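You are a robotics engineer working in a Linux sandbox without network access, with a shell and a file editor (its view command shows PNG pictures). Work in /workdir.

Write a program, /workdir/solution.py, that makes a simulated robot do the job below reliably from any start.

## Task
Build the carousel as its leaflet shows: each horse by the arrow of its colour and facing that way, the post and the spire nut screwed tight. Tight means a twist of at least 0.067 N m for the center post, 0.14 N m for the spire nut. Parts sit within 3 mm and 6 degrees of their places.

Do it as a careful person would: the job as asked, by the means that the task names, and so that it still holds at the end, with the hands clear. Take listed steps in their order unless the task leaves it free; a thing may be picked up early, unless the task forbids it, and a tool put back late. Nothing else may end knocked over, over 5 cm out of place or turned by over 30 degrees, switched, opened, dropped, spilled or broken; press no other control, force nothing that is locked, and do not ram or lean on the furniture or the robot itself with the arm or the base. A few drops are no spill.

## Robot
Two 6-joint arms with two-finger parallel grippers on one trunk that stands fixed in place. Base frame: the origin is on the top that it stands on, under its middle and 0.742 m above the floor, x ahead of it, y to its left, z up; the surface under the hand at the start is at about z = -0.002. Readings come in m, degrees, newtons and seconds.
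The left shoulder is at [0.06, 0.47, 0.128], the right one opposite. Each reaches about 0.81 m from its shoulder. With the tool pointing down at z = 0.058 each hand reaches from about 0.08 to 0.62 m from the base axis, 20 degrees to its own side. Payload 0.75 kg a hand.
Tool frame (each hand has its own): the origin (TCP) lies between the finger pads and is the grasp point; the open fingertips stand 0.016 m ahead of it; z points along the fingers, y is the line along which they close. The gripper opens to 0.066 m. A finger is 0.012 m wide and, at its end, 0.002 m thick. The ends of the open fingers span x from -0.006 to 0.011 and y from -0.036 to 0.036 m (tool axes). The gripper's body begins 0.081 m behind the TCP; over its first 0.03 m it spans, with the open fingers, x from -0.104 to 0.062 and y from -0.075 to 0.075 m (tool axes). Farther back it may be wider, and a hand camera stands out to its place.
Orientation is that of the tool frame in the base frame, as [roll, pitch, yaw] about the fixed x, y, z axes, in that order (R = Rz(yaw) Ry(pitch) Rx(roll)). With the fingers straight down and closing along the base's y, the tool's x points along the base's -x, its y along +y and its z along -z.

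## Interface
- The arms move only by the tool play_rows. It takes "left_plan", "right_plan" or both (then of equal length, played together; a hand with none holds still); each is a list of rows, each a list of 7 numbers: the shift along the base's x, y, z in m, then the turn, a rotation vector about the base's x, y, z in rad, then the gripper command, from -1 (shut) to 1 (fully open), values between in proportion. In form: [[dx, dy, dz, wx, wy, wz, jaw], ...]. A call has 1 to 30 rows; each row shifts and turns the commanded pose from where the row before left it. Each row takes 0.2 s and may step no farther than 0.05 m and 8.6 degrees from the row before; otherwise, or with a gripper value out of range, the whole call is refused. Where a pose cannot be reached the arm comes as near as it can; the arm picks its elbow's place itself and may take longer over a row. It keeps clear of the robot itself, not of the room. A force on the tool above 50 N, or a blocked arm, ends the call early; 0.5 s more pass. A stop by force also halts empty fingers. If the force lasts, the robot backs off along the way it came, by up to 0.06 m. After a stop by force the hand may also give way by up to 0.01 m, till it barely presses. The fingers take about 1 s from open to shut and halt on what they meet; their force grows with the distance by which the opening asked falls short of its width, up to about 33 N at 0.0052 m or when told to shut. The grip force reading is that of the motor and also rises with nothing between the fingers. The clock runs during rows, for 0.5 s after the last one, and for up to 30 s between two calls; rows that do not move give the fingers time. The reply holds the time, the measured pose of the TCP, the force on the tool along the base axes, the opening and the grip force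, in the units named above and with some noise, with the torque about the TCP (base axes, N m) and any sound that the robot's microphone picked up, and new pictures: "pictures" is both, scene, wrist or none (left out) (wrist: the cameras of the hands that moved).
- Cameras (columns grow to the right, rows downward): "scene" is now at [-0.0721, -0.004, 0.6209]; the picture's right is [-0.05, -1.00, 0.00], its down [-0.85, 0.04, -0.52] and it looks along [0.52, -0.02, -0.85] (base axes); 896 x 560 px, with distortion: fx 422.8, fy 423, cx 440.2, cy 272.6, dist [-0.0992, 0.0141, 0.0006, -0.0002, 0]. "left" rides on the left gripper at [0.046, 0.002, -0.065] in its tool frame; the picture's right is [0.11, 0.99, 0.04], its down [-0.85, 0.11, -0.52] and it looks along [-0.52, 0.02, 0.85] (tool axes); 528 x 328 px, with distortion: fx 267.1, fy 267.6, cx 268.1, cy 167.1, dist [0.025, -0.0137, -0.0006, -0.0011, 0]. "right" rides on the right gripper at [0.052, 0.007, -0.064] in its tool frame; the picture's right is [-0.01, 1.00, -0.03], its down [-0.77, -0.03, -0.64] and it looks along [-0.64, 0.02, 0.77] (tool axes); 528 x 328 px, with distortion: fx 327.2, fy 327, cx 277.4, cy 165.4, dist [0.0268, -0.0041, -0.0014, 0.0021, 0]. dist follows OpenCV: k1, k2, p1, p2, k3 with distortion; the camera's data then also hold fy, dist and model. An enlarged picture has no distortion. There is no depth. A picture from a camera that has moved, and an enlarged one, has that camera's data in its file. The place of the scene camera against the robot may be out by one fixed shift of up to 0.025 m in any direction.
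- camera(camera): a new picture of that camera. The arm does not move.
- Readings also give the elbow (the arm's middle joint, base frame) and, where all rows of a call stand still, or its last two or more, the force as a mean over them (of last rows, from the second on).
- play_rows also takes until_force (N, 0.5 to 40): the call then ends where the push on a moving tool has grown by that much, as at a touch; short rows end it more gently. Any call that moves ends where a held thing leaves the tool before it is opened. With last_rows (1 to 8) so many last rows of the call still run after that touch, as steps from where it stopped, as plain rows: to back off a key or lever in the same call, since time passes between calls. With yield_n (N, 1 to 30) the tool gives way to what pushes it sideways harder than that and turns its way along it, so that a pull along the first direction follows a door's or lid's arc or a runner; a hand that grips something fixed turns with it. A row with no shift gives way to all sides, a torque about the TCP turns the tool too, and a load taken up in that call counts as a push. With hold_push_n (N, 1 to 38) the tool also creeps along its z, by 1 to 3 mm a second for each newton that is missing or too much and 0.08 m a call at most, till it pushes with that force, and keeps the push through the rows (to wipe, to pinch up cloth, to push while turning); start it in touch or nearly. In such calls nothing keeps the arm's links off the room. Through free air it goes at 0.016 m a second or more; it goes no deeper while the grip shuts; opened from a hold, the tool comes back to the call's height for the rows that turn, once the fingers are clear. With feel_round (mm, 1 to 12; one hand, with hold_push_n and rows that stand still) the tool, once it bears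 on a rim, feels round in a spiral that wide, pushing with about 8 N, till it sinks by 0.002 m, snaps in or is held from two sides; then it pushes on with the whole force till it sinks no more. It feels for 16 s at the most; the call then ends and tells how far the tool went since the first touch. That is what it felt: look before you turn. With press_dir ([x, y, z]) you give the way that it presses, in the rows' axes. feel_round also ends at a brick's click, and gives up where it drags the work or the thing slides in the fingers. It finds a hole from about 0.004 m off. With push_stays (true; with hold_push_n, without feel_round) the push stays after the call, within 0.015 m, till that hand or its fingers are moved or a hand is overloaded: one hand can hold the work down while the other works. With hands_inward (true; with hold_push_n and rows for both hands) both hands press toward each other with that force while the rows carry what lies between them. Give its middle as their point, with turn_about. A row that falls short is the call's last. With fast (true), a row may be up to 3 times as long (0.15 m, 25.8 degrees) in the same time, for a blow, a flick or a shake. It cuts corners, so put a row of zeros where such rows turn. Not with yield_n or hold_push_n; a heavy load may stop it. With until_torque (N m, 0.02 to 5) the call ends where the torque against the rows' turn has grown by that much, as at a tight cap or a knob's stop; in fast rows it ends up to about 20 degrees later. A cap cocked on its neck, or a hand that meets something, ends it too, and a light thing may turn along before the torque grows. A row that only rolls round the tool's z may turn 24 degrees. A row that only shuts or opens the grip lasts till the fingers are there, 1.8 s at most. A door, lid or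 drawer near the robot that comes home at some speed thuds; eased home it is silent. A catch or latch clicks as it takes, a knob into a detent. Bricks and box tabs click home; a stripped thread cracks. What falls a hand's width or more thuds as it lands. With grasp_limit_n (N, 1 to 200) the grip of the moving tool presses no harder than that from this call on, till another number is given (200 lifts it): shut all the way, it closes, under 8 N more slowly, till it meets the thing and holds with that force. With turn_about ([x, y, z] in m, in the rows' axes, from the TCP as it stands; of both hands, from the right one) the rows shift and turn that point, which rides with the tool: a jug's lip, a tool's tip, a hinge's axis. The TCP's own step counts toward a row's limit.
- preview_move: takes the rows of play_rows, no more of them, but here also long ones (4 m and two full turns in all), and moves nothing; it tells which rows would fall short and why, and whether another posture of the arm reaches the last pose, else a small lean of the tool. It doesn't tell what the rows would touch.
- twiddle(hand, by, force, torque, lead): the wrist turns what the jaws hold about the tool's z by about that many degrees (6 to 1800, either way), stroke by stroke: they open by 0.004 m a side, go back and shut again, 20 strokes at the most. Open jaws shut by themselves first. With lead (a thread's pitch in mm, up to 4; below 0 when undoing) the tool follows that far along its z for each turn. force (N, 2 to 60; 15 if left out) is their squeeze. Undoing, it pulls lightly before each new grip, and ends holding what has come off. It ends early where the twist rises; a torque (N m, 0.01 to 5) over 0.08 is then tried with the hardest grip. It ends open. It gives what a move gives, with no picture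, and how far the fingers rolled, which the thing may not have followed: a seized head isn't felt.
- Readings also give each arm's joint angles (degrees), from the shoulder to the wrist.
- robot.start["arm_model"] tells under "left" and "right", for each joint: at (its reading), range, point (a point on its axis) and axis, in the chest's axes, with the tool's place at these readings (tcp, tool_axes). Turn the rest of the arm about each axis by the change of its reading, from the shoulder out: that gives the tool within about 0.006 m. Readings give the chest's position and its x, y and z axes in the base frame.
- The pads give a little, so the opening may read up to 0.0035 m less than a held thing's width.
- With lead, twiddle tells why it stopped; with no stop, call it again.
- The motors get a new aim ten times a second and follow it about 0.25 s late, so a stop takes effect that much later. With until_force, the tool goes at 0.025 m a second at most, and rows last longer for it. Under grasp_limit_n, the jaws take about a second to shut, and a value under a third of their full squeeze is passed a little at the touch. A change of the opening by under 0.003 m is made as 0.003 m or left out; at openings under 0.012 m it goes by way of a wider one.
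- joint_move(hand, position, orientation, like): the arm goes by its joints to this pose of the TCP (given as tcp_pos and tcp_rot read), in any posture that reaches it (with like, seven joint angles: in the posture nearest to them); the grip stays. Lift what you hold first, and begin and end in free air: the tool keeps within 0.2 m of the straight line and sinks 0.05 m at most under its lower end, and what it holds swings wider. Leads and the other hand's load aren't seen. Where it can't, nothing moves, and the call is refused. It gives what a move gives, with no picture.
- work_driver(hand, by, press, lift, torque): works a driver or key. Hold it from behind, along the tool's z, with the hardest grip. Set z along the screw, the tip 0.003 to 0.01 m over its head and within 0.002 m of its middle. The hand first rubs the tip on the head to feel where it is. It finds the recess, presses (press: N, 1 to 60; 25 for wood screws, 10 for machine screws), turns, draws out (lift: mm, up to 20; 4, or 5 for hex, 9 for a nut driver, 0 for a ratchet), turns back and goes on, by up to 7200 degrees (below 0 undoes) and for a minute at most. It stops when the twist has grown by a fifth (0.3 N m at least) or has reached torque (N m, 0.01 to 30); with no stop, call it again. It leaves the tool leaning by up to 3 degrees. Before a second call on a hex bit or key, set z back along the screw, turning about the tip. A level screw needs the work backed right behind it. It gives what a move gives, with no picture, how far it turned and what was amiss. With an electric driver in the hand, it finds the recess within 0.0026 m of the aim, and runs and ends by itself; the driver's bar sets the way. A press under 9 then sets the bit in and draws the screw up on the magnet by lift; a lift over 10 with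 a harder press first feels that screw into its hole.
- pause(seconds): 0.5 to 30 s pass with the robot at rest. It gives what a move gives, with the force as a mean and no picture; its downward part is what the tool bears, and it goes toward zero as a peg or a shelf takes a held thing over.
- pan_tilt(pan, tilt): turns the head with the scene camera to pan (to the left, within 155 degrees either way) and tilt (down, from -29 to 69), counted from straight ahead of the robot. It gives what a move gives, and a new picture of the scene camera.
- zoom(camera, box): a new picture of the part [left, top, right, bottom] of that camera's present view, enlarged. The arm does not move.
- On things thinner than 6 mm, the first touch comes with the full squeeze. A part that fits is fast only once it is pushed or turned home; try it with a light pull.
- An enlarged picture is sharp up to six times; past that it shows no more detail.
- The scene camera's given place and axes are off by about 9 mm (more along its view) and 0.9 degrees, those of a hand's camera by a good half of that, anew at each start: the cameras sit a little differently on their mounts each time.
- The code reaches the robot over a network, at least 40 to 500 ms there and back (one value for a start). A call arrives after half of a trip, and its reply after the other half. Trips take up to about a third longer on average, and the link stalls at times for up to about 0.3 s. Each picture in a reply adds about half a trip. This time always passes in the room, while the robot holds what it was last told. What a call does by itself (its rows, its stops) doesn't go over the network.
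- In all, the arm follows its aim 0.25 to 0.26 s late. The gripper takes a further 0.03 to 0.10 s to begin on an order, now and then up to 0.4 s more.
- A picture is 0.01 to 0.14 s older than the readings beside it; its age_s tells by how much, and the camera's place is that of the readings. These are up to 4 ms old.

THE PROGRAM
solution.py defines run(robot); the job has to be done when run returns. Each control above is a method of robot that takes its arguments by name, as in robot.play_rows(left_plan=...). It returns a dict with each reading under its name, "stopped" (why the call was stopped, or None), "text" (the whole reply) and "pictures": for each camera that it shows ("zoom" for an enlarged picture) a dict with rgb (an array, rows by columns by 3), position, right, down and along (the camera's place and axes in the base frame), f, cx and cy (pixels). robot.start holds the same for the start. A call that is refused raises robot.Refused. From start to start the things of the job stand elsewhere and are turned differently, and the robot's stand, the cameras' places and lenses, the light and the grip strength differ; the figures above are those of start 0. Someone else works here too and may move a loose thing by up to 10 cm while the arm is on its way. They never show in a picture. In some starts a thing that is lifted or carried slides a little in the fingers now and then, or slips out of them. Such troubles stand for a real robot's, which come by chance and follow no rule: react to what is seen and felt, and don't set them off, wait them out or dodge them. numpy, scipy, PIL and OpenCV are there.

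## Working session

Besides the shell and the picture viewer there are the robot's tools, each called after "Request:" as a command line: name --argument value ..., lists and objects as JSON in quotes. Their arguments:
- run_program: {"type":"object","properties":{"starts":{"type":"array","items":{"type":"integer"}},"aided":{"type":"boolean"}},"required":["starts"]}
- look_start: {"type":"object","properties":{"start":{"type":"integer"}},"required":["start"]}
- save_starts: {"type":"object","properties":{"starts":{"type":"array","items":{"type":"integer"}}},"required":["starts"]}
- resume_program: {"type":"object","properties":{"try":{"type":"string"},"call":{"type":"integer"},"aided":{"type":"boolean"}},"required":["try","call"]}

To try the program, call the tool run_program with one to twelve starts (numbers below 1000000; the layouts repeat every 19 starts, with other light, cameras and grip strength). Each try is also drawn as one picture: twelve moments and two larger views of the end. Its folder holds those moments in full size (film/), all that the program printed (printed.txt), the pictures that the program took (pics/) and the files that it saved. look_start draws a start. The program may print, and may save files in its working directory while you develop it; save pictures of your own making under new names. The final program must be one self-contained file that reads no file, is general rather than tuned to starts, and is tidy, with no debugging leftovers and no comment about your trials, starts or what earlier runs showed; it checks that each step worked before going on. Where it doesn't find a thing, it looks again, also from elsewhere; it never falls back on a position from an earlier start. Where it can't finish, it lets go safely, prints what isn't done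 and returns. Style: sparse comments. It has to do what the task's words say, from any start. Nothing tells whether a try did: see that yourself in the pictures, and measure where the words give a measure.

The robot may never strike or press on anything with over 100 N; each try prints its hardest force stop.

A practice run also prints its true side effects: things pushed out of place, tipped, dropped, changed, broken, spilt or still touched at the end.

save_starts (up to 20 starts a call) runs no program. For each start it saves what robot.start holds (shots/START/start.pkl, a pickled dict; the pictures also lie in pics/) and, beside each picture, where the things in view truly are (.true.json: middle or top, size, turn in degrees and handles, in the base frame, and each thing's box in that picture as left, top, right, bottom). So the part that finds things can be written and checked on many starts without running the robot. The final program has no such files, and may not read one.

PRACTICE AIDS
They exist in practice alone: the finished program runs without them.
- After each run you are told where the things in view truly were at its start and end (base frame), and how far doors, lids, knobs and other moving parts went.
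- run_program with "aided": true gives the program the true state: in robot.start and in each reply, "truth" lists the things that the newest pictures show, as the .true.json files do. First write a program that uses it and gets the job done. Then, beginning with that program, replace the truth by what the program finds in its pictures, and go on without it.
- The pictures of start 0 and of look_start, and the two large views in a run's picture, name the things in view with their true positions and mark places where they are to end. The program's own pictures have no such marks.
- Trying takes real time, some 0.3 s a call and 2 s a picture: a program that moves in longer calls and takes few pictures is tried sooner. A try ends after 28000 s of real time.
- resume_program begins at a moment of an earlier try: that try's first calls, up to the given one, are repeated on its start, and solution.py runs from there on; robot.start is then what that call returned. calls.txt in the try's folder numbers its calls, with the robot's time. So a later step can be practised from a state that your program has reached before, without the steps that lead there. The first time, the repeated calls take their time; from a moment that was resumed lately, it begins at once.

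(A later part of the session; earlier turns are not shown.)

```bash
cd /workdir && cat src/l_plan.py src/x_dev.py e_lib.py e_full.py
```

```text
# ---------------------------------------------------------------- choosing hands and grasps

LEANS = np.array([0, 10, 20, 30, 40, 50, 62, 75, 90, 105, 120]) * DEG
AZIMUTHS = np.arange(0, 360, 7.5) * DEG
REGRASP = 3.


def beyond(excess, scale):
    return (max(excess, 0) / scale) ** 2


def awkwardness(arm, q):
    """A stretched arm is sloppy, and a wrist that is straight or far turned leaves no room for corrections."""
    return (beyond(60 * DEG + arm.kin.bend - q[2], 20 * DEG) + beyond(abs(q[4] - 72 * DEG) - 36 * DEG, 15 * DEG)
            + beyond(abs(q[3]), 130 * DEG) + beyond(abs(q[5]) - 110 * DEG, 70 * DEG))


class Planner:
    """Plans for a part among the things as they stand, or as they will when some more parts are at home."""

    def __init__(self, bench, part, ahead=(), spare=0):
        self.bench, self.part, grip = bench, part, part.kind.grips[spare]
        built = [s for t in ahead for s in t.solids(bench.home(t).T)]
        built += stood([can(86, -59, 115)], bench.things["base"].T, Shape.mm) if ahead else []  # it may creep till then
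        self.spaces = [Space(arm, bench.space(arm, [part, *ahead], True, built).solids, grip.opening) for arm in bench.arms]
        own, balls = Solids(part.solids(np.eye(4))), self.spaces[0].balls
        room = min((T[2, 3] for T in part.kind.rests if min(tilt_of(T), tilt_of(part.T)) > 1), default=np.inf)
        grasps = {(i, roll, k): Grasp(part.kind, AZIMUTHS[k], LEANS[i], roll * np.pi, spare, room)
                  for i, roll, k in np.ndindex(len(LEANS), 2, len(AZIMUTHS))}
        self.grasps = {key: g for key, g in grasps.items() if own.gap(apply(g.T, balls[:, :3]), balls[:, 3]) > 1.5 * MM}

    def price(self, space, T, tool, back, free):
        """How bad it is to take the part from a pose, or to leave it there, with the tool like that."""
        arm = space.arm
        qs = list(itertools.takewhile(lambda q: q is not None, map(arm.solve, [tool, shifted(tool, (free + .015) * Z), tool @ back])))
        if len(qs) < 3 or np.ptp(qs, axis=0).max() > 75 * DEG:
            return np.inf
        tips, rest = space.gaps(qs[0])
        if tips < (.5 - .7 * self.bench.failures) * MM or rest < 2 * MM or (rest := min(rest, space.gaps(qs[1])[1], space.gaps(qs[2])[1])) < 2 * MM:
            return np.inf
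        return (max(awkwardness(arm, q) for q in qs) + beyond(4 * MM - tips, 3 * MM) + beyond(15 * MM - rest, 7 * MM)
                + .5 * self.bench.masks(arm, qs[1], T[:3, 3] + np.outer([free, free + .012], Z)))

    def prices(self, T, free):
        """For each arm, lean, roll and azimuth."""
        prices = np.full((2, len(LEANS), 2, len(AZIMUTHS)), np.inf)
        for (side, space), (key, grasp) in itertools.product(enumerate(self.spaces), self.grasps.items()):
            prices[side][key] = self.price(space, T, T @ grasp.T, grasp.back, free) + beyond(LEANS[key[0]], 80 * DEG)
        return prices + self.bench.whim(*prices.shape)

    def relays(self, later):
        """Places where the part can wait for another grasp: free seats, or clear spots on the table."""
        bench, part = self.bench, self.part
        places = bench.seats(part)
        rests = [T for T in part.kind.rests if (not places if tilt_of(T) < .1 else tilt_of(part.T) > .2 or part.carrier in bench.arms)]
        P = np.array([(x, y, bench.table + .015) for x in np.arange(.05, .55, .02) for y in np.arange(-.4, .41, .02)])
        solids = Solids(bench.clutter([part]) + pedestal(bench.arms[0]) + pedestal(bench.arms[1]))
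        room = np.min([solids.distances(P).min(1), solids.distances(P + .06 * Z).min(1), bench.inland(P)], 0)
        room = np.minimum(room, norm((P - bench.things["base"].T[:3, 3])[:, :2]) - .11)
        eye = bench.scene.T[:3, 3]
        room[solids.block(P, eye) | later.spaces[0].solids.block(P, eye - .2 * unit(eye - P)) | ~bench.scene.covers(P, 30)] = 0
        left, right = (np.abs(norm((P - arm.kin.shoulder)[:, :2]) - .4) for arm in bench.arms)
        for rest in rests:
            rest = pose(rest[:3, :3], rest[:3, 3] * Shape.mm)
            points = apply(rest @ inv(part.T), part.points()) * [1, 1, 0]
            spare = room - norm(points - points.mean(0)).max()
            for i in {np.argmax(np.minimum(spare, .07) - .3 * far - (spare < .02)) for far in (left, right, np.maximum(left, right))}:
                if spare[i] > .02:
                    T = shifted(rest, P[i] - .015 * Z - points.mean(0))
                    places += [Place(None, V) for V in spin(T, P[i], np.arange(0, 6, 1.57 if tilt_of(T) > .1 else 6))]
        return places

    def leg(self, a, b):
        """The best way between two places with these prices: its price, arm, grasp and the part's turn on arrival."""
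        both = np.array([a + np.roll(b, -n, -1) for n in range(len(AZIMUTHS) if self.part.kind.is_round else 1)])
        turn, side, *key = np.unravel_index(both.argmin(), both.shape)
        return both.min(), self.bench.arms[side], self.grasps.get(tuple(key)), AZIMUTHS[turn]

    def leg_in_hand(self, place):
        arm = self.part.carrier
        space, turns = self.spaces[self.bench.arms.index(arm)], AZIMUTHS if self.part.kind.is_round else [0]
        prices = [self.price(space, place.T, place.T @ pose(rz(a)) @ inv(self.part.local), arm.grasp.back, place.free) for a in turns]
        return min(prices), arm, arm.grasp, turns[np.argmin(prices)]

    def way(self, goal, later=None):
        """The first leg of the best way to a place: the arm, its grasp, the part's turn on arrival, and where it ends.

        The last leg may be priced by the planner for a later time."""
        part, held = self.part, self.part.carrier in self.bench.arms
        places, prices, finals = [Place(None, part.T, part.sunk / Shape.mm), goal], [], []
        for direct in (True, False):
            places += [] if direct else self.relays(later or self)
            prices += [self.prices(place.T, place.free) for place in places[len(prices):]]
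            finals = finals + [later.prices(place.T, place.free) for place in places[len(finals):]] if later else prices
            legs, costs = {}, np.zeros((len(places),) * 2)
            for i, j in itertools.product(range(len(places)), range(1, len(places))):
                table = finals if j == 1 else prices
                legs[i, j] = self.leg_in_hand(places[j]) if held and i == 0 else self.leg(table[i], table[j])
                costs[j, i] = np.inf if held and later and (i, j) == (0, 1) else legs[i, j][0] + REGRASP
            totals, after = dijkstra(costs, indices=1, return_predecessors=True)
            if totals[0] < 2.2 * REGRASP:
                break
        if np.isinf(totals[0]):
            return None
        trace("plan", part.name, totals[0] - REGRASP, legs[0, after[0]][1].side, "lean %d" % round(180 - tilt_of(legs[0, after[0]][2].T) / DEG), "relay" * int(after[0] > 1))
        return *legs[0, after[0]][1:], places[after[0]]

    def refuge(self):
        """The best leg to anywhere that the part can be left."""
        if self.part.carrier in self.bench.arms:
            legs = [(*self.leg_in_hand(place), place) for place in self.relays(self)]
        else:
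            here = self.prices(self.part.T, self.part.sunk)
            legs = [(*self.leg(here, self.prices(p.T, p.free)), p) for p in self.relays(self) if here.min() < np.inf]
        price, *leg = min(legs, key=lambda leg: leg[0] + 3 * self.bench.whim(), default=[np.inf])
        return leg if price < np.inf else None

    def strokes(self):
        """The arm, lean, roll and the first and last azimuth for turning the upright part clockwise."""
        prices = self.prices(pose(p=self.part.T[:3, 3]), -.01)
        options = [(prices[side, i, roll, k - np.arange(count + 1)].max() + 1.6 / arc + arc * LEANS[i] ** 2,
                    side, LEANS[i], roll * np.pi, AZIMUTHS[k], AZIMUTHS[k] - arc)
                   for side, i, roll, k in np.argwhere(prices < 10) for count, arc in enumerate(AZIMUTHS[4:21], 4)]
        price, side, *stroke = min(options, default=(np.inf, 0))
        if np.isinf(price):
            raise Mishap(f"no hand can turn the {self.part.name}")
        trace("strokes", price, side, np.array(stroke) / DEG)
        return self.bench.arms[side], *stroke

import pickle,time,os,sys
from scipy.optimize import least_squares
np.set_printoptions(precision=2,suppress=True,linewidth=200)
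LOG=[]; _N=[0]; FITS={}
def draw(fit,k=1.5,crop=True,size=420):
    out=[]
    for s,sh in zip(fit.sights,fit.shifts):
        px=s.view.project(apply(fit.T,s.P)+sh); o=np.zeros(2); kk=k; sz=tuple((s.view.size*k).astype(int))
        if crop:
            c,w=((px.min(0)+px.max(0))/2,np.ptp(px,axis=0).max()*1.25+20) if len(px)>3 else (s.view.size/2,s.view.size[0])
            kk=size/w; o=c-w/2; sz=(size,size)
        im=cv2.warpAffine(s.view.rgb,np.array([[kk,0,-o[0]*kk],[0,kk,-o[1]*kk]]),sz,flags=cv2.INTER_CUBIC)
        w=getattr(s,'weight',np.zeros(len(px)))
        for p,a in zip((px-o)*kk,w): cv2.circle(im,tuple(np.round(p*16).astype(int)),12,(0,255,0) if a>.5 else (255,0,255),-1,cv2.LINE_AA,4)
        cv2.putText(im,'%.2f n%d'%(w.mean() if len(w) else 0,len(w)),(3,14),0,.5,(255,255,0))
        out.append(im)
    return out
def trace(*a):
    o=[]
    for x in a:
        if isinstance(x,Fit):
            _N[0]+=1; o.append('[#%d %s n%d st%.0f]'%(_N[0],' '.join('%.2f'%s for s in x.shares),x.support,x.strain))
            if x.sights and not globals().get('OFFLINE'):
                FITS[_N[0]]=dict(T=x.T,mm=Shape.mm,shifts=x.shifts,views=[dict({k:v for k,v in s.view.__dict__.items() if k not in('camera','tensors','maps')},rgb=cv2.imencode('.jpg',s.view.rgb[:,:,::-1],[1,93])[1]) for s in x.sights])
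                os.makedirs('fits',exist_ok=True); im=np.hstack(draw(x)); cv2.putText(im,'#%d'%_N[0],(3,410),0,.6,(255,255,0)); cv2.imwrite('fits/%03d.jpg'%_N[0],im[:,:,::-1])
        elif isinstance(x,float): o.append('%.2f'%x)
        else: o.append(str(x))
    print('c%d'%CALLS[0],*o,flush=True,file=sys.stdout if globals().get('OFFLINE') else open('trace.txt','a'))
CALLS=[0]; WIRE=[]; WIRE_T=[0]
class Counted:
    def __init__(s,r): s.r=r; s.start=r.start; s.Refused=r.Refused; s.truth={}; s.keep(r.start)
    def keep(s,rep):
        t=rep.get('truth') or []
        for x in (t['things'] if isinstance(t,dict) else t): s.truth[x['name']]=x
    def __getattr__(s,n):
        if n.startswith('__') or n=='r': raise AttributeError(n)
        def f(**k):
            CALLS[0]+=1; rep=getattr(s.r,n)(**k); s.keep(rep); WIRE_T[0]=rep.get('time_s',WIRE_T[0]); n=='play_rows' and [trace('REPLY',l) for l in rep['text'].split('\n') if not l.startswith(('left','right','chest','head','time','stops so'))]; WIRE.append((n,k,{a:b for a,b in rep.items() if a not in('pictures','truth')})); return rep
        return f
def keep(tag,view,**more):
    v=object.__new__(View); v.__dict__.update({k:x for k,x in view.__dict__.items() if k not in('camera','tensors','maps')})
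    LOG.append(dict(tag=tag,view=v.__dict__,mm=Shape.mm,**more))
def dump(): pickle.dump(FITS,open('fits.pkl','wb')); pickle.dump(LOG,open('log.pkl','wb')); pickle.dump(WIRE,open('wire.pkl','wb'))
def mmdeg(d): return d/np.r_[[MM]*3,[DEG]*3]
def truth_boxes(b):
    th=b.robot.truth; t=th['carousel base']; Shape.mm=MM*t['size'][0]/.16; b.table=t['foot_top_z'][0]; yaw=t['yaw']*DEG
    c=np.array(t['centre'])-.008*heading(yaw+np.pi/2); c[2]=t['foot_top_z'][1]-.012
    def at(k,T): t=b.things.get(k) or b.leaflet; t.T=T; t.found=True
    at('base',pose(rz(yaw+120*DEG),c))
    for n,t in th.items():
        k=n.split()[-1]; R=rz(t['yaw']*DEG); p=np.r_[t['centre'][:2],t['foot_top_z'][0]]
        if k=='horse': n=n.replace(' carousel',''); at(n,pose(R,p)@pose(p=np.array([-1.5,0,10])*Shape.mm)); b.things[n].sunk=.01
        elif k=='holder': at('rack' if 'horse' in n else k,pose(R,p))
        elif k=='leaflet': at(k,pose(R@rz(np.pi/2),p)@pose(p=-t['size'][1]/2*X))
        elif k=='nut': R=R@ry(99*DEG); at(k,pose(R,np.r_[(p-R[:,2]*18.6*Shape.mm)[:2],b.table+11.7*Shape.mm]))
        elif k!='base': at(k,pose(R,p))
    b.things['post'].sunk=.025; b.outline=np.array([[0,-.6],[.65,-.6],[.65,.6],[0,.6]])

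import json,glob,io
def fill_truth(robot):
    c=np.array(robot.truth['carousel base']['centre'][:2]) if 'carousel base' in robot.truth else None
    for n in range(19):
        th={}
        for f in glob.glob(f'/workdir/shots/{n+19}/pics/*.true.json')+glob.glob(f'/workdir/shots/{n}/pics/*.true.json'):
            for t in json.load(open(f))['things']: th[t['name']]=t
        if all(norm(np.subtract(th[k]['centre'],t['centre'])[:2])<.003 for k,t in robot.truth.items() if k in th and 'horse' not in k):
            for k in th: robot.truth.setdefault(k,th[k])
            return n
class _P(pickle.Pickler):
    def persistent_id(s,o):
        if isinstance(o,Counted): return 'robot'
        if isinstance(o,type) and o.__name__=='Refused': return 'Refused'
        if isinstance(o,Kind):
            for k,v in KINDS.items():
                if v is o: return 'KINDS[%r]'%k
        if isinstance(o,(type,Shape)) or callable(o):
            for k,v in globals().items():
                if v is o and (isinstance(o,Shape) or getattr(o,'__module__','')==trace.__module__): return k
def checkpoint(b,name,say=True):
    f=open(name+'.state','wb'); _P(f).dump((b,Shape.mm,CALLS[0],b.bench.robot.truth)); f.close(); say and trace('CHECKPOINT',name,'t %d'%WIRE_T[0],'cpu %d'%time.process_time())
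def restore(robot,path):
    u=pickle.Unpickler(open(glob.glob('/workdir/runs/'+path+'.state')[0],'rb')); u.persistent_load=lambda k: robot if k=='robot' else getattr(robot,'Refused',Mishap) if k=='Refused' else eval(k)
    b,Shape.mm,CALLS[0],robot.truth=u.load(); return b

def true_poses(b):
    class B: pass
    f=B(); f.robot=b.robot; f.things={n:Thing(n) for n in THINGS+['leaflet']}; mm=Shape.mm
    truth_boxes(f); tm=Shape.mm; Shape.mm=mm
    return f,tm
def compare(b):
    f,tm=true_poses(b); D=f.things['base'].T@inv(b.things['base'].T); o=[]
    for n in THINGS+['leaflet']:
        a,t=b.things.get(n,b.leaflet),f.things[n]
        if not a.found: o.append(n+' LOST')
        elif t.found:
            A=a.T if n=='base' else D@a.T; d=mmdeg(offset(t.T,A)); k=a.kind
            ang=norm(swing(t.T[:3,2],A[:3,2]))/DEG if k.is_round else wrap((yaw_of(A)-yaw_of(t.T))/k.symmetry)*k.symmetry/DEG
            o.append('%s %.0f,%.0f,%.0f/%.0f'%(n.split()[0],*d[:3],ang))
        else: o.append(n+' notruth')
    trace('COMPARE scale %.3f'%(Shape.mm/tm),'; '.join(o))
def guarded(f):
    import traceback
    try: f()
    except Exception: trace('ERROR',traceback.format_exc()[-900:]); print(traceback.format_exc()[-300:])
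    finally: dump()
def layout(robot):
    c=np.array(robot.truth['carousel base']['centre'][:2]+[robot.truth['carousel base']['yaw']/1000])
    B=[[t for f in glob.glob(f'/workdir/shots/{n}/pics/*.true.json') for t in json.load(open(f))['things'] if t['name']=='carousel base'][0] for n in range(19)]
    return int(np.argmin([norm(np.r_[b['centre'][:2],b['yaw']/1000]-c) for b in B]))
def run(robot):
    j=Job(Counted(robot))
    guarded(lambda:j.attempt(j.build,lambda:j.retry(j.clear_hands)))
```

```bash
cd /workdir && cat src/m_work.py
```

```text
# ---------------------------------------------------------------- taking, placing and screwing

class Watch:
    """Cameras trained on a place. Each is tied to the place's marks, so that they all agree there."""

    def __init__(self, bench, place, part):
        self.bench, self.place, self.part = bench, place, part
        self.on_rod = len(place.marked) > 1
        self.cameras, self.ties = [bench.scene], {}

    @property
    def mouth(self):
        return self.place.T[:3, 3] + self.place.free * Z

    def post(self, arm, poses):
        """Bring the other hand's camera to where it sees the place from the side, while an arm works in some poses."""
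        bench, other, path = self.bench, arm.other, arm.path(poses)
        solids = [s for q in path for s in bench.limbs(arm, q)]
        if arm.load:
            solids += self.part.solids(shifted(poses[-1] @ self.part.local, .03 * Z))
        points = self.mouth + np.outer([-.004 if self.on_rod else -.009, 0, .012], Z)
        eye = (poses[-1] @ arm.mount if bench.masks(arm, path[-1], points) > .5 else bench.scene.T)[:3, 3]
        first = unit((eye - self.mouth) * [1, 1, 0])
        if other.opening < Arm.OPEN:
            bench.park(other)
            other.grip(Arm.OPEN)
        q = bench.vantage(other, points, (8, 16, 26) if self.on_rod else (22, 32, 44), (.2, .24, .29, .36),
                          lambda way: 1.5 * abs(way @ first), [self.part] + self.place.marked, solids)
        if q is not None:
            bench.travel(other, q)
            self.cameras = [bench.scene, other.camera]
        self.views(self.cameras, self.mouth)

    def views(self, cameras, points):
        points = np.vstack([self.mouth + .035 * np.array([X, -X, Y, -Y, -Z]), points])
        holder, views = self.place.holder, [camera.shot(points, .006) for camera in cameras]
        for view in views:
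            told, *tie = self.ties.get(view.camera, [0])
            if np.allclose(told, view.T, atol=2e-4):
                view.T, view.slack = tie
            else:
                view.loosen(.8 * MM if view.camera.arm else 3 * MM)
        if holder:
            belief = holder.belief(1.5 * MM, .01 * MM, 1e-4, 1e-4 if self.on_rod else .03)
            fit = agree(self.place.marks, holder.T, views, belief, self.bench.screen(self.place.marked))
            trace("  marks", fit, mmdeg(offset(holder.T, fit.T))[[0, 1, 5]], *fit.shifts * 1000)
            if fit.share < .4 and fit.count >= 40:
                raise Mishap(f"the {holder.name} isn't where it was")
            holder.T = fit.T
            for view, shift, slack, share in zip(views, fit.shifts, fit.slacks, fit.shares):
                if share > .38:
                    view.T, view.slack = shifted(view.T, -shift), slack
                    self.ties[view.camera] = view.camera.T, view.T, view.loosen(.12 * MM).slack
        return views

    def gauge(self, *more, doubt=3 * MM):
        """Measure the part, with more cameras if given. Returns its shift beside its place, and its height above."""
        part, slid = self.part, None
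        views = self.views(self.cameras + list(more), part.points())
        if part.carrier in self.bench.arms:
            tool = part.carrier.T @ pose(p=part.carrier.grasp.pinch)
            slid = [turned(part.T, a * DEG * tool[:3, 1], tool[:3, 3]) for a in range(-24, 25, 3)]
        belief, screen = part.belief(doubt, doubt, 12 * doubt, 16 * doubt), self.bench.screen([part])
        fit = agree(part.kind.shape, part.T, views, belief, screen, 1 if doubt > 3 * MM else .48, slid)
        trace("  gauge", fit, mmdeg(offset(part.T, fit.T)), "at", mmdeg(offset(self.place.T, fit.T))[:3], "tilt %.1f" % (tilt_of(fit.T) / DEG))
        if fit.share < .42 or fit.support < 25:
            raise Mishap(f"the {part.name} isn't where it should be")
        part.T = fit.T
        miss = part.T[:3, 3] - self.place.T[:3, 3]
        return miss * [1, 1, 0], miss[2]


def locate(bench, arm, part):
    """Measure a part from the hand that is about to take it."""
    views = [arm.camera.shot(part.points(), .02).loosen(0), bench.scene.shot(part.points(), .02).loosen(3 * MM)]
    play = 3 if part.last is not None and tilt_of(part.T) > .1 else 1
    fit = agree(part.kind.shape, part.T, views, part.belief(6 * MM, play * 1.5 * MM, play * .02, .1), bench.screen([part]), 1)
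    trace("  locate", fit, mmdeg(offset(part.T, fit.T)), fit.shifts[1] * 1000)
    if fit.shares[0] < .45 or fit.support < 30:
        part.lose()
        raise Mishap(f"the {part.name} isn't where it was")
    part.T = fit.T


def check_grip(arm, part):
    if not arm.grasp.grip.fills(arm.gap):
        raise Mishap(f"the fingers missed the {part.name}")


def take(bench, arm, part, grasp):
    arm.grip(grasp.grip.opening)
    bench.travel(arm, arm.path([part.T @ grasp.T @ grasp.back])[0])
    locate(bench, arm, part)
    T, arm.grasp = part.T @ grasp.T, grasp
    arm.glide(T @ pose(p=-.02 * Z))
    arm.settle(T @ pose(p=-.02 * Z), grasp.pinch, 1.5 * MM, 2.5 * MM)
    arm.glide(T, 3 * MM)
    arm.settle(T, grasp.pinch, .8 * MM, 1.2 * MM)
    arm.grip(0)
    trace("  gap %.1f" % (arm.gap * 1000), mmdeg(offset(T, arm.T)))
    check_grip(arm, part)
    lift, arm.load = part.sunk + .015, part
    part.pass_to(arm, part.sunk)
    arm.glide(shifted(arm.T, lift * Z), 2.5 * MM, free=False)
    part.sunk = 0.


def release(arm, place):
    part, arm.load = arm.load, None
    part.pass_to(place.holder, place.free)
    arm.grip(arm.grasp.grip.opening)
    arm.glide(arm.T @ arm.grasp.back, 4 * MM)
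    arm.grasp = None


def put(bench, arm, place, turn):
    """Bring a held part to a place. It is dipped in, and lifted and aimed anew while it lands on the rim."""
    part = arm.load
    watch = Watch(bench, place, part)

    def tool(height, aside=0):
        return shifted(place.T @ pose(rz(turn)) @ inv(part.local), height * Z + aside)

    if place.holder:
        watch.post(arm, [tool(0), tool(place.free + .014)])
    bench.travel(arm, arm.path([tool(place.free + .014)])[0], .02)
    if place.holder and bench.parked(arm.other):
        watch.post(arm, [tool(0), tool(place.free + .014)])
    aside, above = watch.gauge(arm.camera, doubt=4 * MM)
    if norm(aside) > 3 * MM:
        arm.glide(tool(max(above, place.free + .008)), 3 * MM)
    drifts = [0 * Z]
    for attempt in range(12 * bool(place.holder)):
        part.sunk = place.free - place.entry + 6 * MM
        guess = .7 * MM * heading(2.4 * attempt) * (attempt > 4) - np.mean(drifts, 0)
        if norm(aside) > .5 * MM or attempt % 2 == 0:
            arm.glide(tool(place.entry + 3.5 * MM, guess), 3 * MM, free=above > place.free + 5 * MM)
            arm.settle(tool(place.entry + 3.5 * MM, guess), part.local[:3, 3], .6 * MM, 2 * MM)
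        arm.glide(tool(max(place.entry - 6 * MM, -2.5 * MM), guess), 2 * MM, free=False)
        aside, above = watch.gauge(arm.camera)
        if above < max(place.entry - 2.5 * MM, .7 * place.entry) and norm(aside) < 3 * MM:
            break
        drifts.append(np.clip(aside - guess, -2.5 * MM, 2.5 * MM))
    else:
        if place.holder:
            raise Mishap(f"the {part.name} doesn't go in")
    part.sunk = place.free
    for height in np.arange(place.entry - .018, .008, -.02):
        arm.glide(tool(height), 2.5 * MM, free=False)
        if part.T[2, 3] > place.T[2, 3] + height + .014:
            part.sunk = place.free - height
            raise Mishap(f"the {part.name} jams")
    for push in (1.5 * MM, 4 * MM, 7 * MM):
        arm.glide(tool(-push), 2.5 * MM, free=False)
        if not place.holder or watch.gauge()[1] < (2 * MM if watch.on_rod else MM):
            break
    release(arm, place)
    if place.holder:
        watch.gauge(arm.camera, doubt=MM)


class Screwing:
    """Turns a part down its thread, stroke by stroke.

    It is tight when it takes well over the torque, turns the pressed base along, or stays put under the hardest grip."""

    def __init__(self, bench, part, pitch, torque):
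        self.bench, self.part, self.pitch, self.torque = bench, part, pitch, torque
        self.arm, self.lean, self.roll, self.first, self.last = Planner(bench, part).strokes()
        self.grasp = Grasp(part.kind, self.first, self.lean, self.roll)
        self.middle = self.axis = part.T[:3, 3]
        self.azimuth, self.laps, self.heights, self.felt = self.first, 0., [], [0]
        self.twists = {stop: [] for stop in between(self.first, self.last, int((self.first - self.last) / (12 * DEG)))}

    def tool(self, azimuth, leading=False):
        """A leading hand draws the carousel a little way back to where it stood at first."""
        crept = leading * np.clip(self.axis - self.middle, -2 * MM, 2 * MM) * [1, 1, 0]
        axis = self.axis - crept * (self.first - azimuth) / (self.first - self.last)
        return pose(p=axis) @ Grasp(self.part.kind, azimuth, self.lean, self.roll).T

    def arc(self, to, step, leading=False):
        start, self.azimuth = self.azimuth, to
        return [self.tool(azimuth, leading) for azimuth in between(start, to, int(abs(to - start) / step) + 1)]

    def turn(self, to, force):
        """The press holds the base, but takes from the grip of slipping pads, so it eases as they slide down."""
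        arm, pinch = self.arm, self.grasp.pinch
        sunk = (apply(self.tool(to), pinch) - apply(arm.T, pinch))[2]
        self.laps += (self.azimuth - to) / (2 * np.pi)
        poses = [shifted(T, -sunk * Z) for T in self.arc(to, 6.5 * DEG, True)]
        twist = arm.press(pinch, np.interp(sunk, [3 * MM, 7 * MM], [force, 1]), poses)
        trace("  turn", (apply(arm.T, pinch) - apply(self.tool(to, True), pinch)) * 1000, "tw %.2f" % twist, "gap %.1f" % (arm.gap * 1000))
        check_grip(arm, self.part)
        return twist

    def tighten(self):
        """A stroke in short steps, cut short if the part rolls toward the pads' edge. Returns whether it is plainly tight."""
        self.bench.track_base(-45, 15)
        self.felt = [0]
        for stop, twists in self.twists.items():
            twists.append(self.turn(stop, 5))
            idle = np.median(twists[:3]) if len(twists) > 2 else .04  # the hand feels some twist on a loose part, too
            self.felt.append((twists[-1] - idle) / np.cos(self.lean))
            trace("  excess %.2f" % self.felt[-1])
            if min(twists[-1], self.felt[-1]) > self.torque + .13 or (self.bench.track_base(-20, 0) or 0) < -6 * DEG:
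                return True
            trace("  off", ((apply(self.arm.T, self.grasp.pinch) - self.part.T[:3, 3]) * [1, 1, 0]) @ self.arm.T[:3, :3] * 1000)
            if norm((apply(self.arm.T, self.grasp.pinch) - self.part.T[:3, 3])[:2]) > 3.2 * MM:
                break
        return False

    def stalled(self):
        """Whether the part has hardly sunk in a whole turn, or in a stroke in which the hand felt the torque."""
        (*before, (laps, height)) = self.heights
        span = .15 if sorted(self.felt)[-2:][0] > self.torque + .035 else 1
        sinking = [(then - height) / (laps - at) for at, then in before if laps - at >= span]
        return bool(sinking) and sinking[-1] < .4 * self.pitch

    def run(self):
        bench, part, arm, grasp = self.bench, self.part, self.arm, self.grasp
        watch = Watch(bench, bench.home(part), part)
        watch.post(arm, [self.tool(azimuth) for azimuth in np.linspace(self.last, self.first, 4)])
        arm.grip(grasp.grip.opening)
        bench.travel(arm, arm.path([self.tool(self.first) @ grasp.back])[0])
        self.heights.append((0, height := watch.gauge(arm.camera)[1]))
        arm.grasp, self.axis = grasp, part.T[:3, 3]
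        arm.glide(self.tool(self.first), 4 * MM)
        while not self.stalled():
            arm.settle(self.tool(self.first), grasp.pinch, MM, 1.5 * MM)
            arm.grip(0)
            check_grip(arm, part)
            if height > 2.2 * MM:
                self.turn(self.last, 1)
            tight = height <= 2.2 * MM and self.tighten()
            arm.grip(grasp.grip.opening)
            if tight:
                break
            self.axis = part.T[:3, 3]
            arm.follow(arm.path(self.arc(self.first, 8 * DEG)))
            self.heights.append((self.laps, height := watch.gauge(doubt=MM)[1]))
            self.axis = part.T[:3, 3]
        arm.glide(arm.T @ grasp.back, 4 * MM)
        arm.grasp = None
        trace("screwed", np.array(self.heights[-6:])[:, 1] * 1000)
        if height > 2.5 * MM:
            raise Mishap(f"the {part.name} doesn't run down its thread")


# ---------------------------------------------------------------- the job

STEPS = ["post", *HORSES, *STACK]
THREADS = {"post": (4.4, 1.25 * MM, .067), "nut": (7.1, MM, .14)}  # where it starts, its pitch and the torque


class Job:
    def __init__(self, robot):
        self.bench = Bench(robot)
        self.survey = Survey(self.bench)
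        self.troubles = Mishap, robot.Refused
        self.base, self.parts = self.bench.things["base"], [self.bench.things[name] for name in STEPS]
        self.tight = set()

    def retry(self, step, *args, tries=6):
        for attempt in range(tries):
            self.bench.failures = attempt
            try:
                if attempt:
                    self.back_off()
                return step(*args)
            except self.troubles as trouble:
                trace("MISHAP", trouble)
                checkpoint(self, "m%d" % CALLS[0], False)
                if attempt == tries - 1:
                    raise
                print(f"Trying again: {trouble}.")

    def back_off(self):
        """Draw the hands out of the work, and note a part that has left the fingers."""
        for arm in self.bench.arms:
            arm.grip(arm.opening)
            part = arm.load
            if part and arm.grasp.grip.is_empty(arm.gap):
                part.lose()
                arm.load = None
            if arm.grasp and not arm.load:
                arm.grip(arm.grasp.grip.opening)
            if arm.grasp:
                T = shifted(arm.T, (part.sunk + .012) * Z) if arm.load else arm.T @ arm.grasp.back
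                if arm.solve(T, 0) is not None:
                    arm.glide(T, 3 * MM, free=False)
            if arm.load:
                part.sunk = 0.
            else:
                arm.grasp = None

    def prepare(self):
        bench = self.bench
        for arm in bench.arms:
            bench.park(arm)
        self.survey.first()
        rough, calibration = self.base.T, Calibration(bench)
        for arm in bench.arms:
            calibration.run(arm)
            bench.park(arm)
        places = linear_sum_assignment(calibration.colours.T)[1]
        bench.arrows = dict(zip(COLOURS, (places - places[0]) % 6))
        self.base.T = self.base.T @ pose(rz(places[0] * 60 * DEG))
        self.survey.register(rough)

    def start(self, part):
        """Where a part is let go: at home, or at the start of its thread."""
        return self.bench.home(part, THREADS.get(part.name, [0])[0])

    def carry(self, part, leg):
        if not leg:
            raise Mishap(f"no hand can bring the {part.name} to its place")
        arm, grasp, turn, place = leg
        if not arm.load:
            take(self.bench, arm, part, grasp)
        part.headed = [self.start(part)]
        put(self.bench, arm, place, turn)

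    def set_aside(self, part):
        """If it can be done now, move a part that would be hard to get at beside the finished carousel."""
        bench = self.bench
        self.survey.refresh([self.base], [part])
        goal, later = self.start(part), Planner(bench, part, self.parts[:self.parts.index(part)])
        leg = part.found and Planner(bench, part).way(goal, later)
        if leg and leg[-1] is not goal:
            self.carry(part, leg)

    def install(self, part):
        bench = self.bench
        start, *thread = THREADS.get(part.name, [0])
        for _ in range(4):
            self.survey.refresh([self.base, part], [self.base, part.carrier, part])
            if not bench.home(part).holds(part, (start + 2.5) * MM):
                leg = Planner(bench, part).way(self.start(part))
                for spare in range(1, len(part.kind.grips)):
                    leg = leg or Planner(bench, part, spare=spare).refuge()
                self.carry(part, leg)
            if bench.home(part).holds(part, (start + 2.5) * MM):
                if thread:
                    Screwing(bench, part, *thread).run()
                    self.tight.add(part)
                return
        raise Mishap(f"the {part.name} doesn't sit right")

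    def undone(self):
        return [p for p in self.parts if not self.bench.home(p).holds(p) or (p.name in THREADS and p not in self.tight)]

    def build(self):
        self.retry(self.prepare, tries=3)
        checkpoint(self, "cal")
        self.survey.refresh([]); compare(self.bench)
        self.go_on()

    def go_on(self):
        for _ in range(2 * len(STEPS)):
            if not self.undone():
                self.survey.refresh([self.base], self.parts + [self.base])
                if not self.undone():
                    return
            part = self.undone()[0]
            for small in self.parts[-2:] if part.name in ("post", HORSES[0], "disc") else ():
                self.retry(self.set_aside, small)
            self.retry(self.install, part)
            checkpoint(self, part.name.split()[0])

    def clear_hands(self):
        """Set down what a hand still holds, and draw both back."""
        self.back_off()
        for arm in self.bench.arms:
            if arm.load:
                self.carry(arm.load, Planner(self.bench, arm.load).refuge())
        for arm in self.bench.arms:
            self.bench.park(arm)

    def attempt(self, *steps):
        for step in steps:
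            try:
                step()
            except self.troubles as trouble:
                print(f"Giving up: {trouble}.")
        undone = ", ".join(part.name for part in self.undone())
        print(f"Not done: {undone}." if undone else "The carousel is built.")
```

```bash
cd /workdir && cat tw.py e_drop.py chk.py lg.py; ls runs | tail -30
```

```text
import sys,re,glob
# tw.py RUN START [n]: last n strokes of each screwing: twists | miss at the end | height
n=int(sys.argv[3]) if len(sys.argv)>3 else 6
for f in sorted(glob.glob('/workdir/runs/%03d_start%s/trace.txt'%(int(sys.argv[1]),sys.argv[2]))):
  rows=[];cur=[];on=False
  for l in open(f):
    t=re.sub(' +',' ',l).split(None,1)[1].strip() if ' ' in l else ''; k=t.split()[0] if t else ''; B=re.findall(r'\[(.*?)\]',t)
    if k=='strokes': on=True; head=f.split('/')[-2]+' '+' '.join(t.split()[2:]); rows=[]; cur=[]
    if not on: continue
    if k=='turn': cur.append('%3d'%(100*float(t.split()[-3]))); miss=' '.join('%.0f'%float(x) for x in B[0].split())
    if k=='spun' and abs(float(t.split()[-1]))>1.5: cur.append('s%.0f'%float(t.split()[-1]))
    if k=='off' and max(abs(float(x)) for x in B[0].split())>2.5: cur.append('o'+','.join('%.0f'%float(x) for x in B[0].split()[:2]))
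    if k=='gauge' and cur: rows.append(' '.join(cur)+' | '+miss+' | h%s'%B[2].split()[2]); cur=[]
    if k in('screwed','MISHAP'): rows.append(' '.join(cur)); print(head); print('\n'.join(r for r in rows[-n:] if r)); on=False
DROPS={0:{'post':0.},1:{'green':.5,'nut':.5},2:{'pink':0.,'drum':.5},3:{'black':1.,'collar':.5},5:{'post':.5},6:{'disc':.3,'canopy':.5},
       7:{'drum':0.,'disc':0.,'canopy':0.,'collar':1.},8:{'white':.8,'nut':1.},9:{'post':1.},12:{'drum':1.,'disc':1.}}
def run(robot):
    R=Counted(robot); todo=dict(DROPS.get(layout(R),{})); sweep=Arm.sweep
    def dropping(arm,corners):
        k=arm.load and arm.load.name.split()[0]
        if k in todo:
            f=todo.pop(k); path=[arm.q]+list(corners); t=min(f*len(corners),len(corners)-1e-6); i=int(t)
            if f: sweep(arm,path[1:i+1]+[path[i]+(path[i+1]-path[i])*(t-i)])
            trace('DROP',k,f,arm.load.T[:3,3]*1000); arm.grip(arm.gap+5*MM); arm.grip(0); corners=path[i+1:]
        sweep(arm,corners)
    Arm.sweep=dropping
    j=Job(R)
    guarded(lambda:j.attempt(j.build,lambda:j.retry(j.clear_hands)))
from dev import *
for d in sorted(glob.glob('runs/%s_start*'%sys.argv[1])):
    s=int(d.split('start')[1]); R=Counted(Fake(s%19))
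    if not os.path.exists(d+'/nut.state'): print(s,'no nut'); continue
    j=restore(R,d[5:]+'/nut'); t=R.truth; z=lambda n:t[n]['foot_top_z']
    if len(sys.argv)>2: print(t['spire nut']); break
    print(s,'nut-collar %.1f'%(1000*(z('spire nut')[0]-z('canopy collar')[1])),'post-drum %.1f'%(1000*(z('center post')[0]-z('mirror drum')[0])),' '.join('%.1f'%(1000*(z(n)[0]-z('mirror drum')[0])) for n in t if n.endswith('horse')))
import sys,re,glob
# lg.py RUN START [from_call to_call]: compact log;  with -b: brief (only the unusual)
B_='-b' in sys.argv; A=[a for a in sys.argv if a!='-b']
for f in sorted(glob.glob('/workdir/runs/%03d_start%s/trace.txt'%(int(A[1]),A[2]))):
  a,b=(map(int,A[3:5]) if len(A)>3 else (0,1e9)); out='##'+f.split('/')[-2]; ng=0; scr=False; tw=[]
  r=lambda s,d=1:' '.join(('%.*f'%(d,float(x))).replace('0.','.',1) if abs(float(x))<1 else '%.*f'%(d,float(x)) for x in s.split())
  for l in open(f):
    m=re.match(r'c(\d+) +(.*)',re.sub(' +',' ',l))
    if not m or not a<=int(m[1])<=b: continue
    t=m[2]; B=re.findall(r'\[(.*?)\]',t); k=t.split()[0]
    if k in('suggest','cal','seated','arrows','off','excess'): continue
    if k in('gauge','marks','locate','match','spun'):
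        F=B[0].split(); sh=[float(x) for x in F[1:-2]]; S='/'.join('%d'%(x*100) for x in sh); low=min(x for x in sh+[1] if x>0)
    if B_:
        if k=='gauge':
            ng+=1; last=r(B[2]); d=[float(x) for x in B[1].split()]
            if low<.35 or max(map(abs,d[3:]))>7 or max(map(abs,d[:2]))>7: out+=' g%s %s(%s)'%(F[0],S,r(B[1],0))
        elif k=='marks': d=[float(x) for x in B[1].split()]; out+=' m%s %s(%s)'%(F[0],S,r(B[1],0)) if min(sh[:2])>0 and min(sh[:2])<.35 or max(map(abs,d))>3 else ''
        elif k=='locate': d=[float(x) for x in B[1].split()]; out+=' loc%s %s(%s)'%(F[0],S,r(B[1],0)) if low<.45 or max(map(abs,d))>5 else ''
        elif k=='turn': tw.append(t.split()[-3].replace('0.','.'))
        elif k=='spun': tw+=['SPUN']*(sh[0]>max(float(t.split()[-2])+.15,.55))
        elif k=='screwed': out+=' scr %s [%s]'%(r(B[0]).split()[-1],' '.join(tw[-3:])); tw=[]
        elif k=='plan': w=t.replace(' horse','').split(); out+=' %s:%.1f%s%s%s'%(w[1],float(w[2]),w[3][0],w[5],'R'*('relay' in t)) if float(w[2])>2.5 else ''
        elif k=='strokes': w=r(B[0],0).split(); out+=' (%d) st%s/%d'%(ng,w[0],int(w[2])-int(w[3])); ng=0
        elif k=='CHECKPOINT': out+=' %s%s@%s'%(t.split()[1],'(%d)'%ng if ng>5 else '',m[1]); ng=0; tt=t.split(None,2)[2]
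        elif k=='COMPARE': out+=' '+t.split()[2]+' '+';'.join(x for x in t.split(';')[1:] if 'LOST' in x or 'notruth' not in x and max(map(abs,map(int,re.findall(r'-?\d+',x))))>(25 if 'leaflet' in x else 5))
        elif k=='strains': out+=' chi'+t.split()[1]
        elif k in('match','gap','scene','leaflet'): pass
        else: out+='\n c%s %s |'%(m[1],t[:300])
        continue
    if k=='gauge': d=[float(x) for x in B[1].split()]; out+=' g%s %s(%s)%s'%(F[0],S,r(B[2]),(' t'+t.split()[-1] if float(t.split()[-1])>1.5 else '')+(' R%d'%max(map(abs,d[3:])) if max(map(abs,d[3:]))>3 else ''))
    elif k=='marks': d=[float(x) for x in B[1].split()]; out+=' m%s %s(%s)'%(F[0],S,r(B[1])) if low<.55 or max(map(abs,d))>2 else ''
    elif k=='match': out+=' M:%s%s %s'%(t.split()[1],F[0],S) if sh[0]<.55 else ''
    elif k=='spun': out+=' s%s/%s'%(S,t.split()[-2]) if sh[0]>float(t.split()[-2])+.05 else ''
    elif k=='locate': out+=' loc%s %s(%s)'%(F[0],S,r(B[1],0))
    elif k=='turn': out+=' '+t.split()[-3].replace('0.','.')
    elif k=='gap': out+=' gap'+t.split()[1]
    elif k=='CHECKPOINT': out+=' ==c%s %s'%(m[1],t[11:])
    else: out+='\nc%s %s'%(m[1],t[:400])
  print(out)
037_start18
037_start4
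038_start19
038_start20
038_start21
038_start22
038_start24
038_start25
038_start26
038_start27
038_start28
038_start31
039_start20
040_start20
041_start24
042_start19
043_start27
044_start57
044_start58
044_start59
044_start60
044_start61
044_start62
044_start63
044_start64
044_start65
044_start66
044_start67
044_start71
045_start21
```

```bash
cd /workdir && python3 tw.py 44 '*' 3; grep -h -E "excess|spun" runs/044_start57/trace.txt | tail -12
```

```text
044_start57 0 [ 30. 0. 165. 75.]
-12 -13  -8  -5  -2   7   9 | 1 -1 -2 | h-0.77
 -1  -1   2   0 o-3,0   3   5   9 | -0 0 -5 | h-0.56
044_start57 0 [ 30. 0. 157.5 90. ]
 -4  -2  -9   4   9 | 3 -0 0 | h0.15
 15   9   8   7  14 s-2 | 1 -2 -3 | h0.11
044_start58 0 [ 30. 0. 165. 75.]
-15  -7  -6 -16 -12 -10 -17 | 0 -1 0 | h-0.07
-20 -16 -17 -22 -23  -7  -7 | 1 -1 -2 | h-0.29
-16 -12 -10  10 s-2  11 s-6
044_start58 0 [ 40. 0. 157.5 75. ]
-18 -17 -20  -5 -13   4 | 1 -2 1 | h-0.18
 -8  -8  -4  -9   8  17 | 2 -2 -0 | h-0.48
 -2 s-2  15  15 s-13
044_start59 1 [ 0. 180. 135. -15.]
 -1   5  -3   0  -2   0   3  -2   1  -3   0   6 | -1 2 -1 | h0.37
  0   0  -4  -1  -1   3   1   7   9  15  10  11 | 1 1 -5 | h-0.02
 12   9  13  16  11  20
044_start59 1 [ 10. 0. 330. 187.5]
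  0   2  -1   0   2  -1  -3   1  -2   2  -5 | -0 1 -1 | h0.39
  1   0   4  -3  -2  -3   2   0  -1  -3   4 | 1 1 -2 | h0.13
  6   7  18  10   6  28
044_start60 0 [ 20. 0. 172.5 67.5]
 -7 -10  -2  -6  -4  -3   1   3 | 1 1 -2 | h-0.63
 -6  -3   1   6   8   7   9   8 | -0 -1 -5 | h-0.75
044_start60 0 [ 20. 0. 165. 60.]
 -4  -2  -4  -9  -5  -5  -4  -6 | -0 -1 0 | h0.6
  0  -4   1  -7  -6   1  -1  -5 | 1 -0 -0 | h0.27
 -4   0  -3  -6  -5   3  12  27
044_start61 1 [ 20. 0. 322.5 195. ]
 -6 -12  -9 -14  -7 -12  -3  -6  -3  -1 | -1 2 -2 | h0.13
  3   5   9   5   9  10  13 s-2  10  16  16 s-3 | -1 1 -6 | h0.04
044_start61 1 [ 20. 0. 307.5 217.5]
 -1  -5 -11  -6  -4   3  12 | -3 2 -1 | h-0.12
 19 s-2   7  13   9  14 s-3  15  19 s-2 | -2 2 -3 | h-0.17
044_start62 1 [ 20. 0. 285. 195.]
 -8 -13 -11  -5  -6  -5  -9 | -4 3 -1 | h-0.21
-16 -10  -7  -9  -8  -2   0 | -2 2 -0 | h-0.37
 10  16 s-2  23
044_start62 1 [ 30. 0. 292.5 195. ]
 -2  -8  -3 -10  -7  -3   3  -5 | -3 2 -0 | h0.37
-15 -16 -20  -9 -11 -11  -7 -12 | -3 3 -0 | h0.04
-18 -10 -10  -7   4   8  21  41
044_start63 1 [ 20. 0. 285. 195.]
-12  -8 -10  -1  -6 -11  -7 | 2 -1 -1 | h0.17
 -8  -3  -7  -5  -8  -8   0 | 2 -0 -1 | h-0.15
 -7  -2  28
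044_start63 1 [ 40. 0. 300. 240.]
 12   9  26   5 | -2 4 -0 | h0.
 16   8   3 s-3   3 | -1 6 -1 | h0.04
044_start64 0 [ 30. 0. 172.5 82.5]
-12  -8  -5 -10   0  -3   1 | 2 1 -2 | h-0.08
 -4  -1  -1   9   3   4  10 | 2 0 -4 | h-0.2
044_start64 0 [ 30. 0. 165. 97.5]
  3   4   6   8   9 | 0 -1 -3 | h0.21
  3   5  16  17  21 | -0 -3 -3 | h0.22
044_start65 1 [ 10. 0. 307.5 172.5]
 -2  -5  -8  -6  -9  -8  -6  -5   0  -3   0 | 2 2 -2 | h-0.1
  1   9   8  10  16  15  15  15  14   9 o3,0  11 o3,0 | -1 2 -4 | h-0.29
044_start65 1 [ 20. 0. 307.5 187.5]
 -2  -6  -4  -8 -10 -10  -2  -6  -5 | 1 2 -1 | h0.27
 -1  -4  -1  -6  -9  -9  -5   4  21 | 0 2 0 | h-0.07
 16   6   8  15  14  18  25  25 s-4  32
044_start66 1 [ 10. 0. 307.5 165. ]
 -1   3   0   3  -2  -8   0   2   4   2   7 | 0 0 -2 | h0.05
  6  -2   5   3   1  -2  -2  -4  -1   1   4 | 0 1 0 | h-0.33
  2  -1   0   3   6  16  22
044_start66 1 [ 10. 0. 315. 172.5]
  0   3   0  -2  -3   7   0   2  -2  -1   1 | 1 0 -1 | h0.57
 -2  -3  -4   6   0   2   3   5   5   1  -4 | 2 0 -2 | h0.22
  5   0   0   8   6  12  18  36
044_start67 1 [ 20. 0. 292.5 195. ]
 -3  -3   0  -6  -6  -8  -2   0 | 1 0 -1 | h-0.33
  0  -1   0  -8  -5  -7  -7  -6 | 1 0 -1 | h-0.59
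  1  -3  -4  -2   1   5  28
044_start67 1 [ 30. 0. 307.5 202.5]
 -5   1   1   2  -5   5   8   9 | 1 1 1 | h0.13
 10   8  10   5   9  14 s-2  10  16 | 1 -1 -1 | h0.15
044_start71 1 [ 0. 180. 120. -30.]
  2  -2  -1   4   7   2   4   8   2   5   0   3 | -2 3 -1 | h0.13
  2   3   0   3   6  10  17  18   7  17  17  17 | -0 2 -5 | h-0.22
 15  16  13  21
044_start71 1 [ 10. 0. 337.5 187.5]
  3  -1   2  -2  -2   0   2  -1  -1   6   2   7 | -1 2 -1 | h0.57
  4   0   0   1   4   0  -1   3   3  -1  -1   0 | -1 2 -1 | h0.17
  0   2  -2   5  11   7  13  12  14   9  45
c1236   spun [#480 0.96 n96 st0] 0.96 0.01
c1240   excess 0.25
c1241   spun [#481 0.96 n97 st0] 0.96 -0.02
c1242   excess 0.18
c1243   spun [#482 0.95 n97 st0] 0.95 -0.01
c1244   excess 0.18
c1245   spun [#483 0.96 n97 st0] 0.96 -0.02
c1249   excess 0.20
c1250   spun [#484 0.96 n97 st0] 0.96 -0.01
c1254   excess 0.27
c1255   spun [#485 0.93 n96 st1] 0.93 -2.18
c1264   spun [#488 0.95 n94 st0] 0.95 0.01
```

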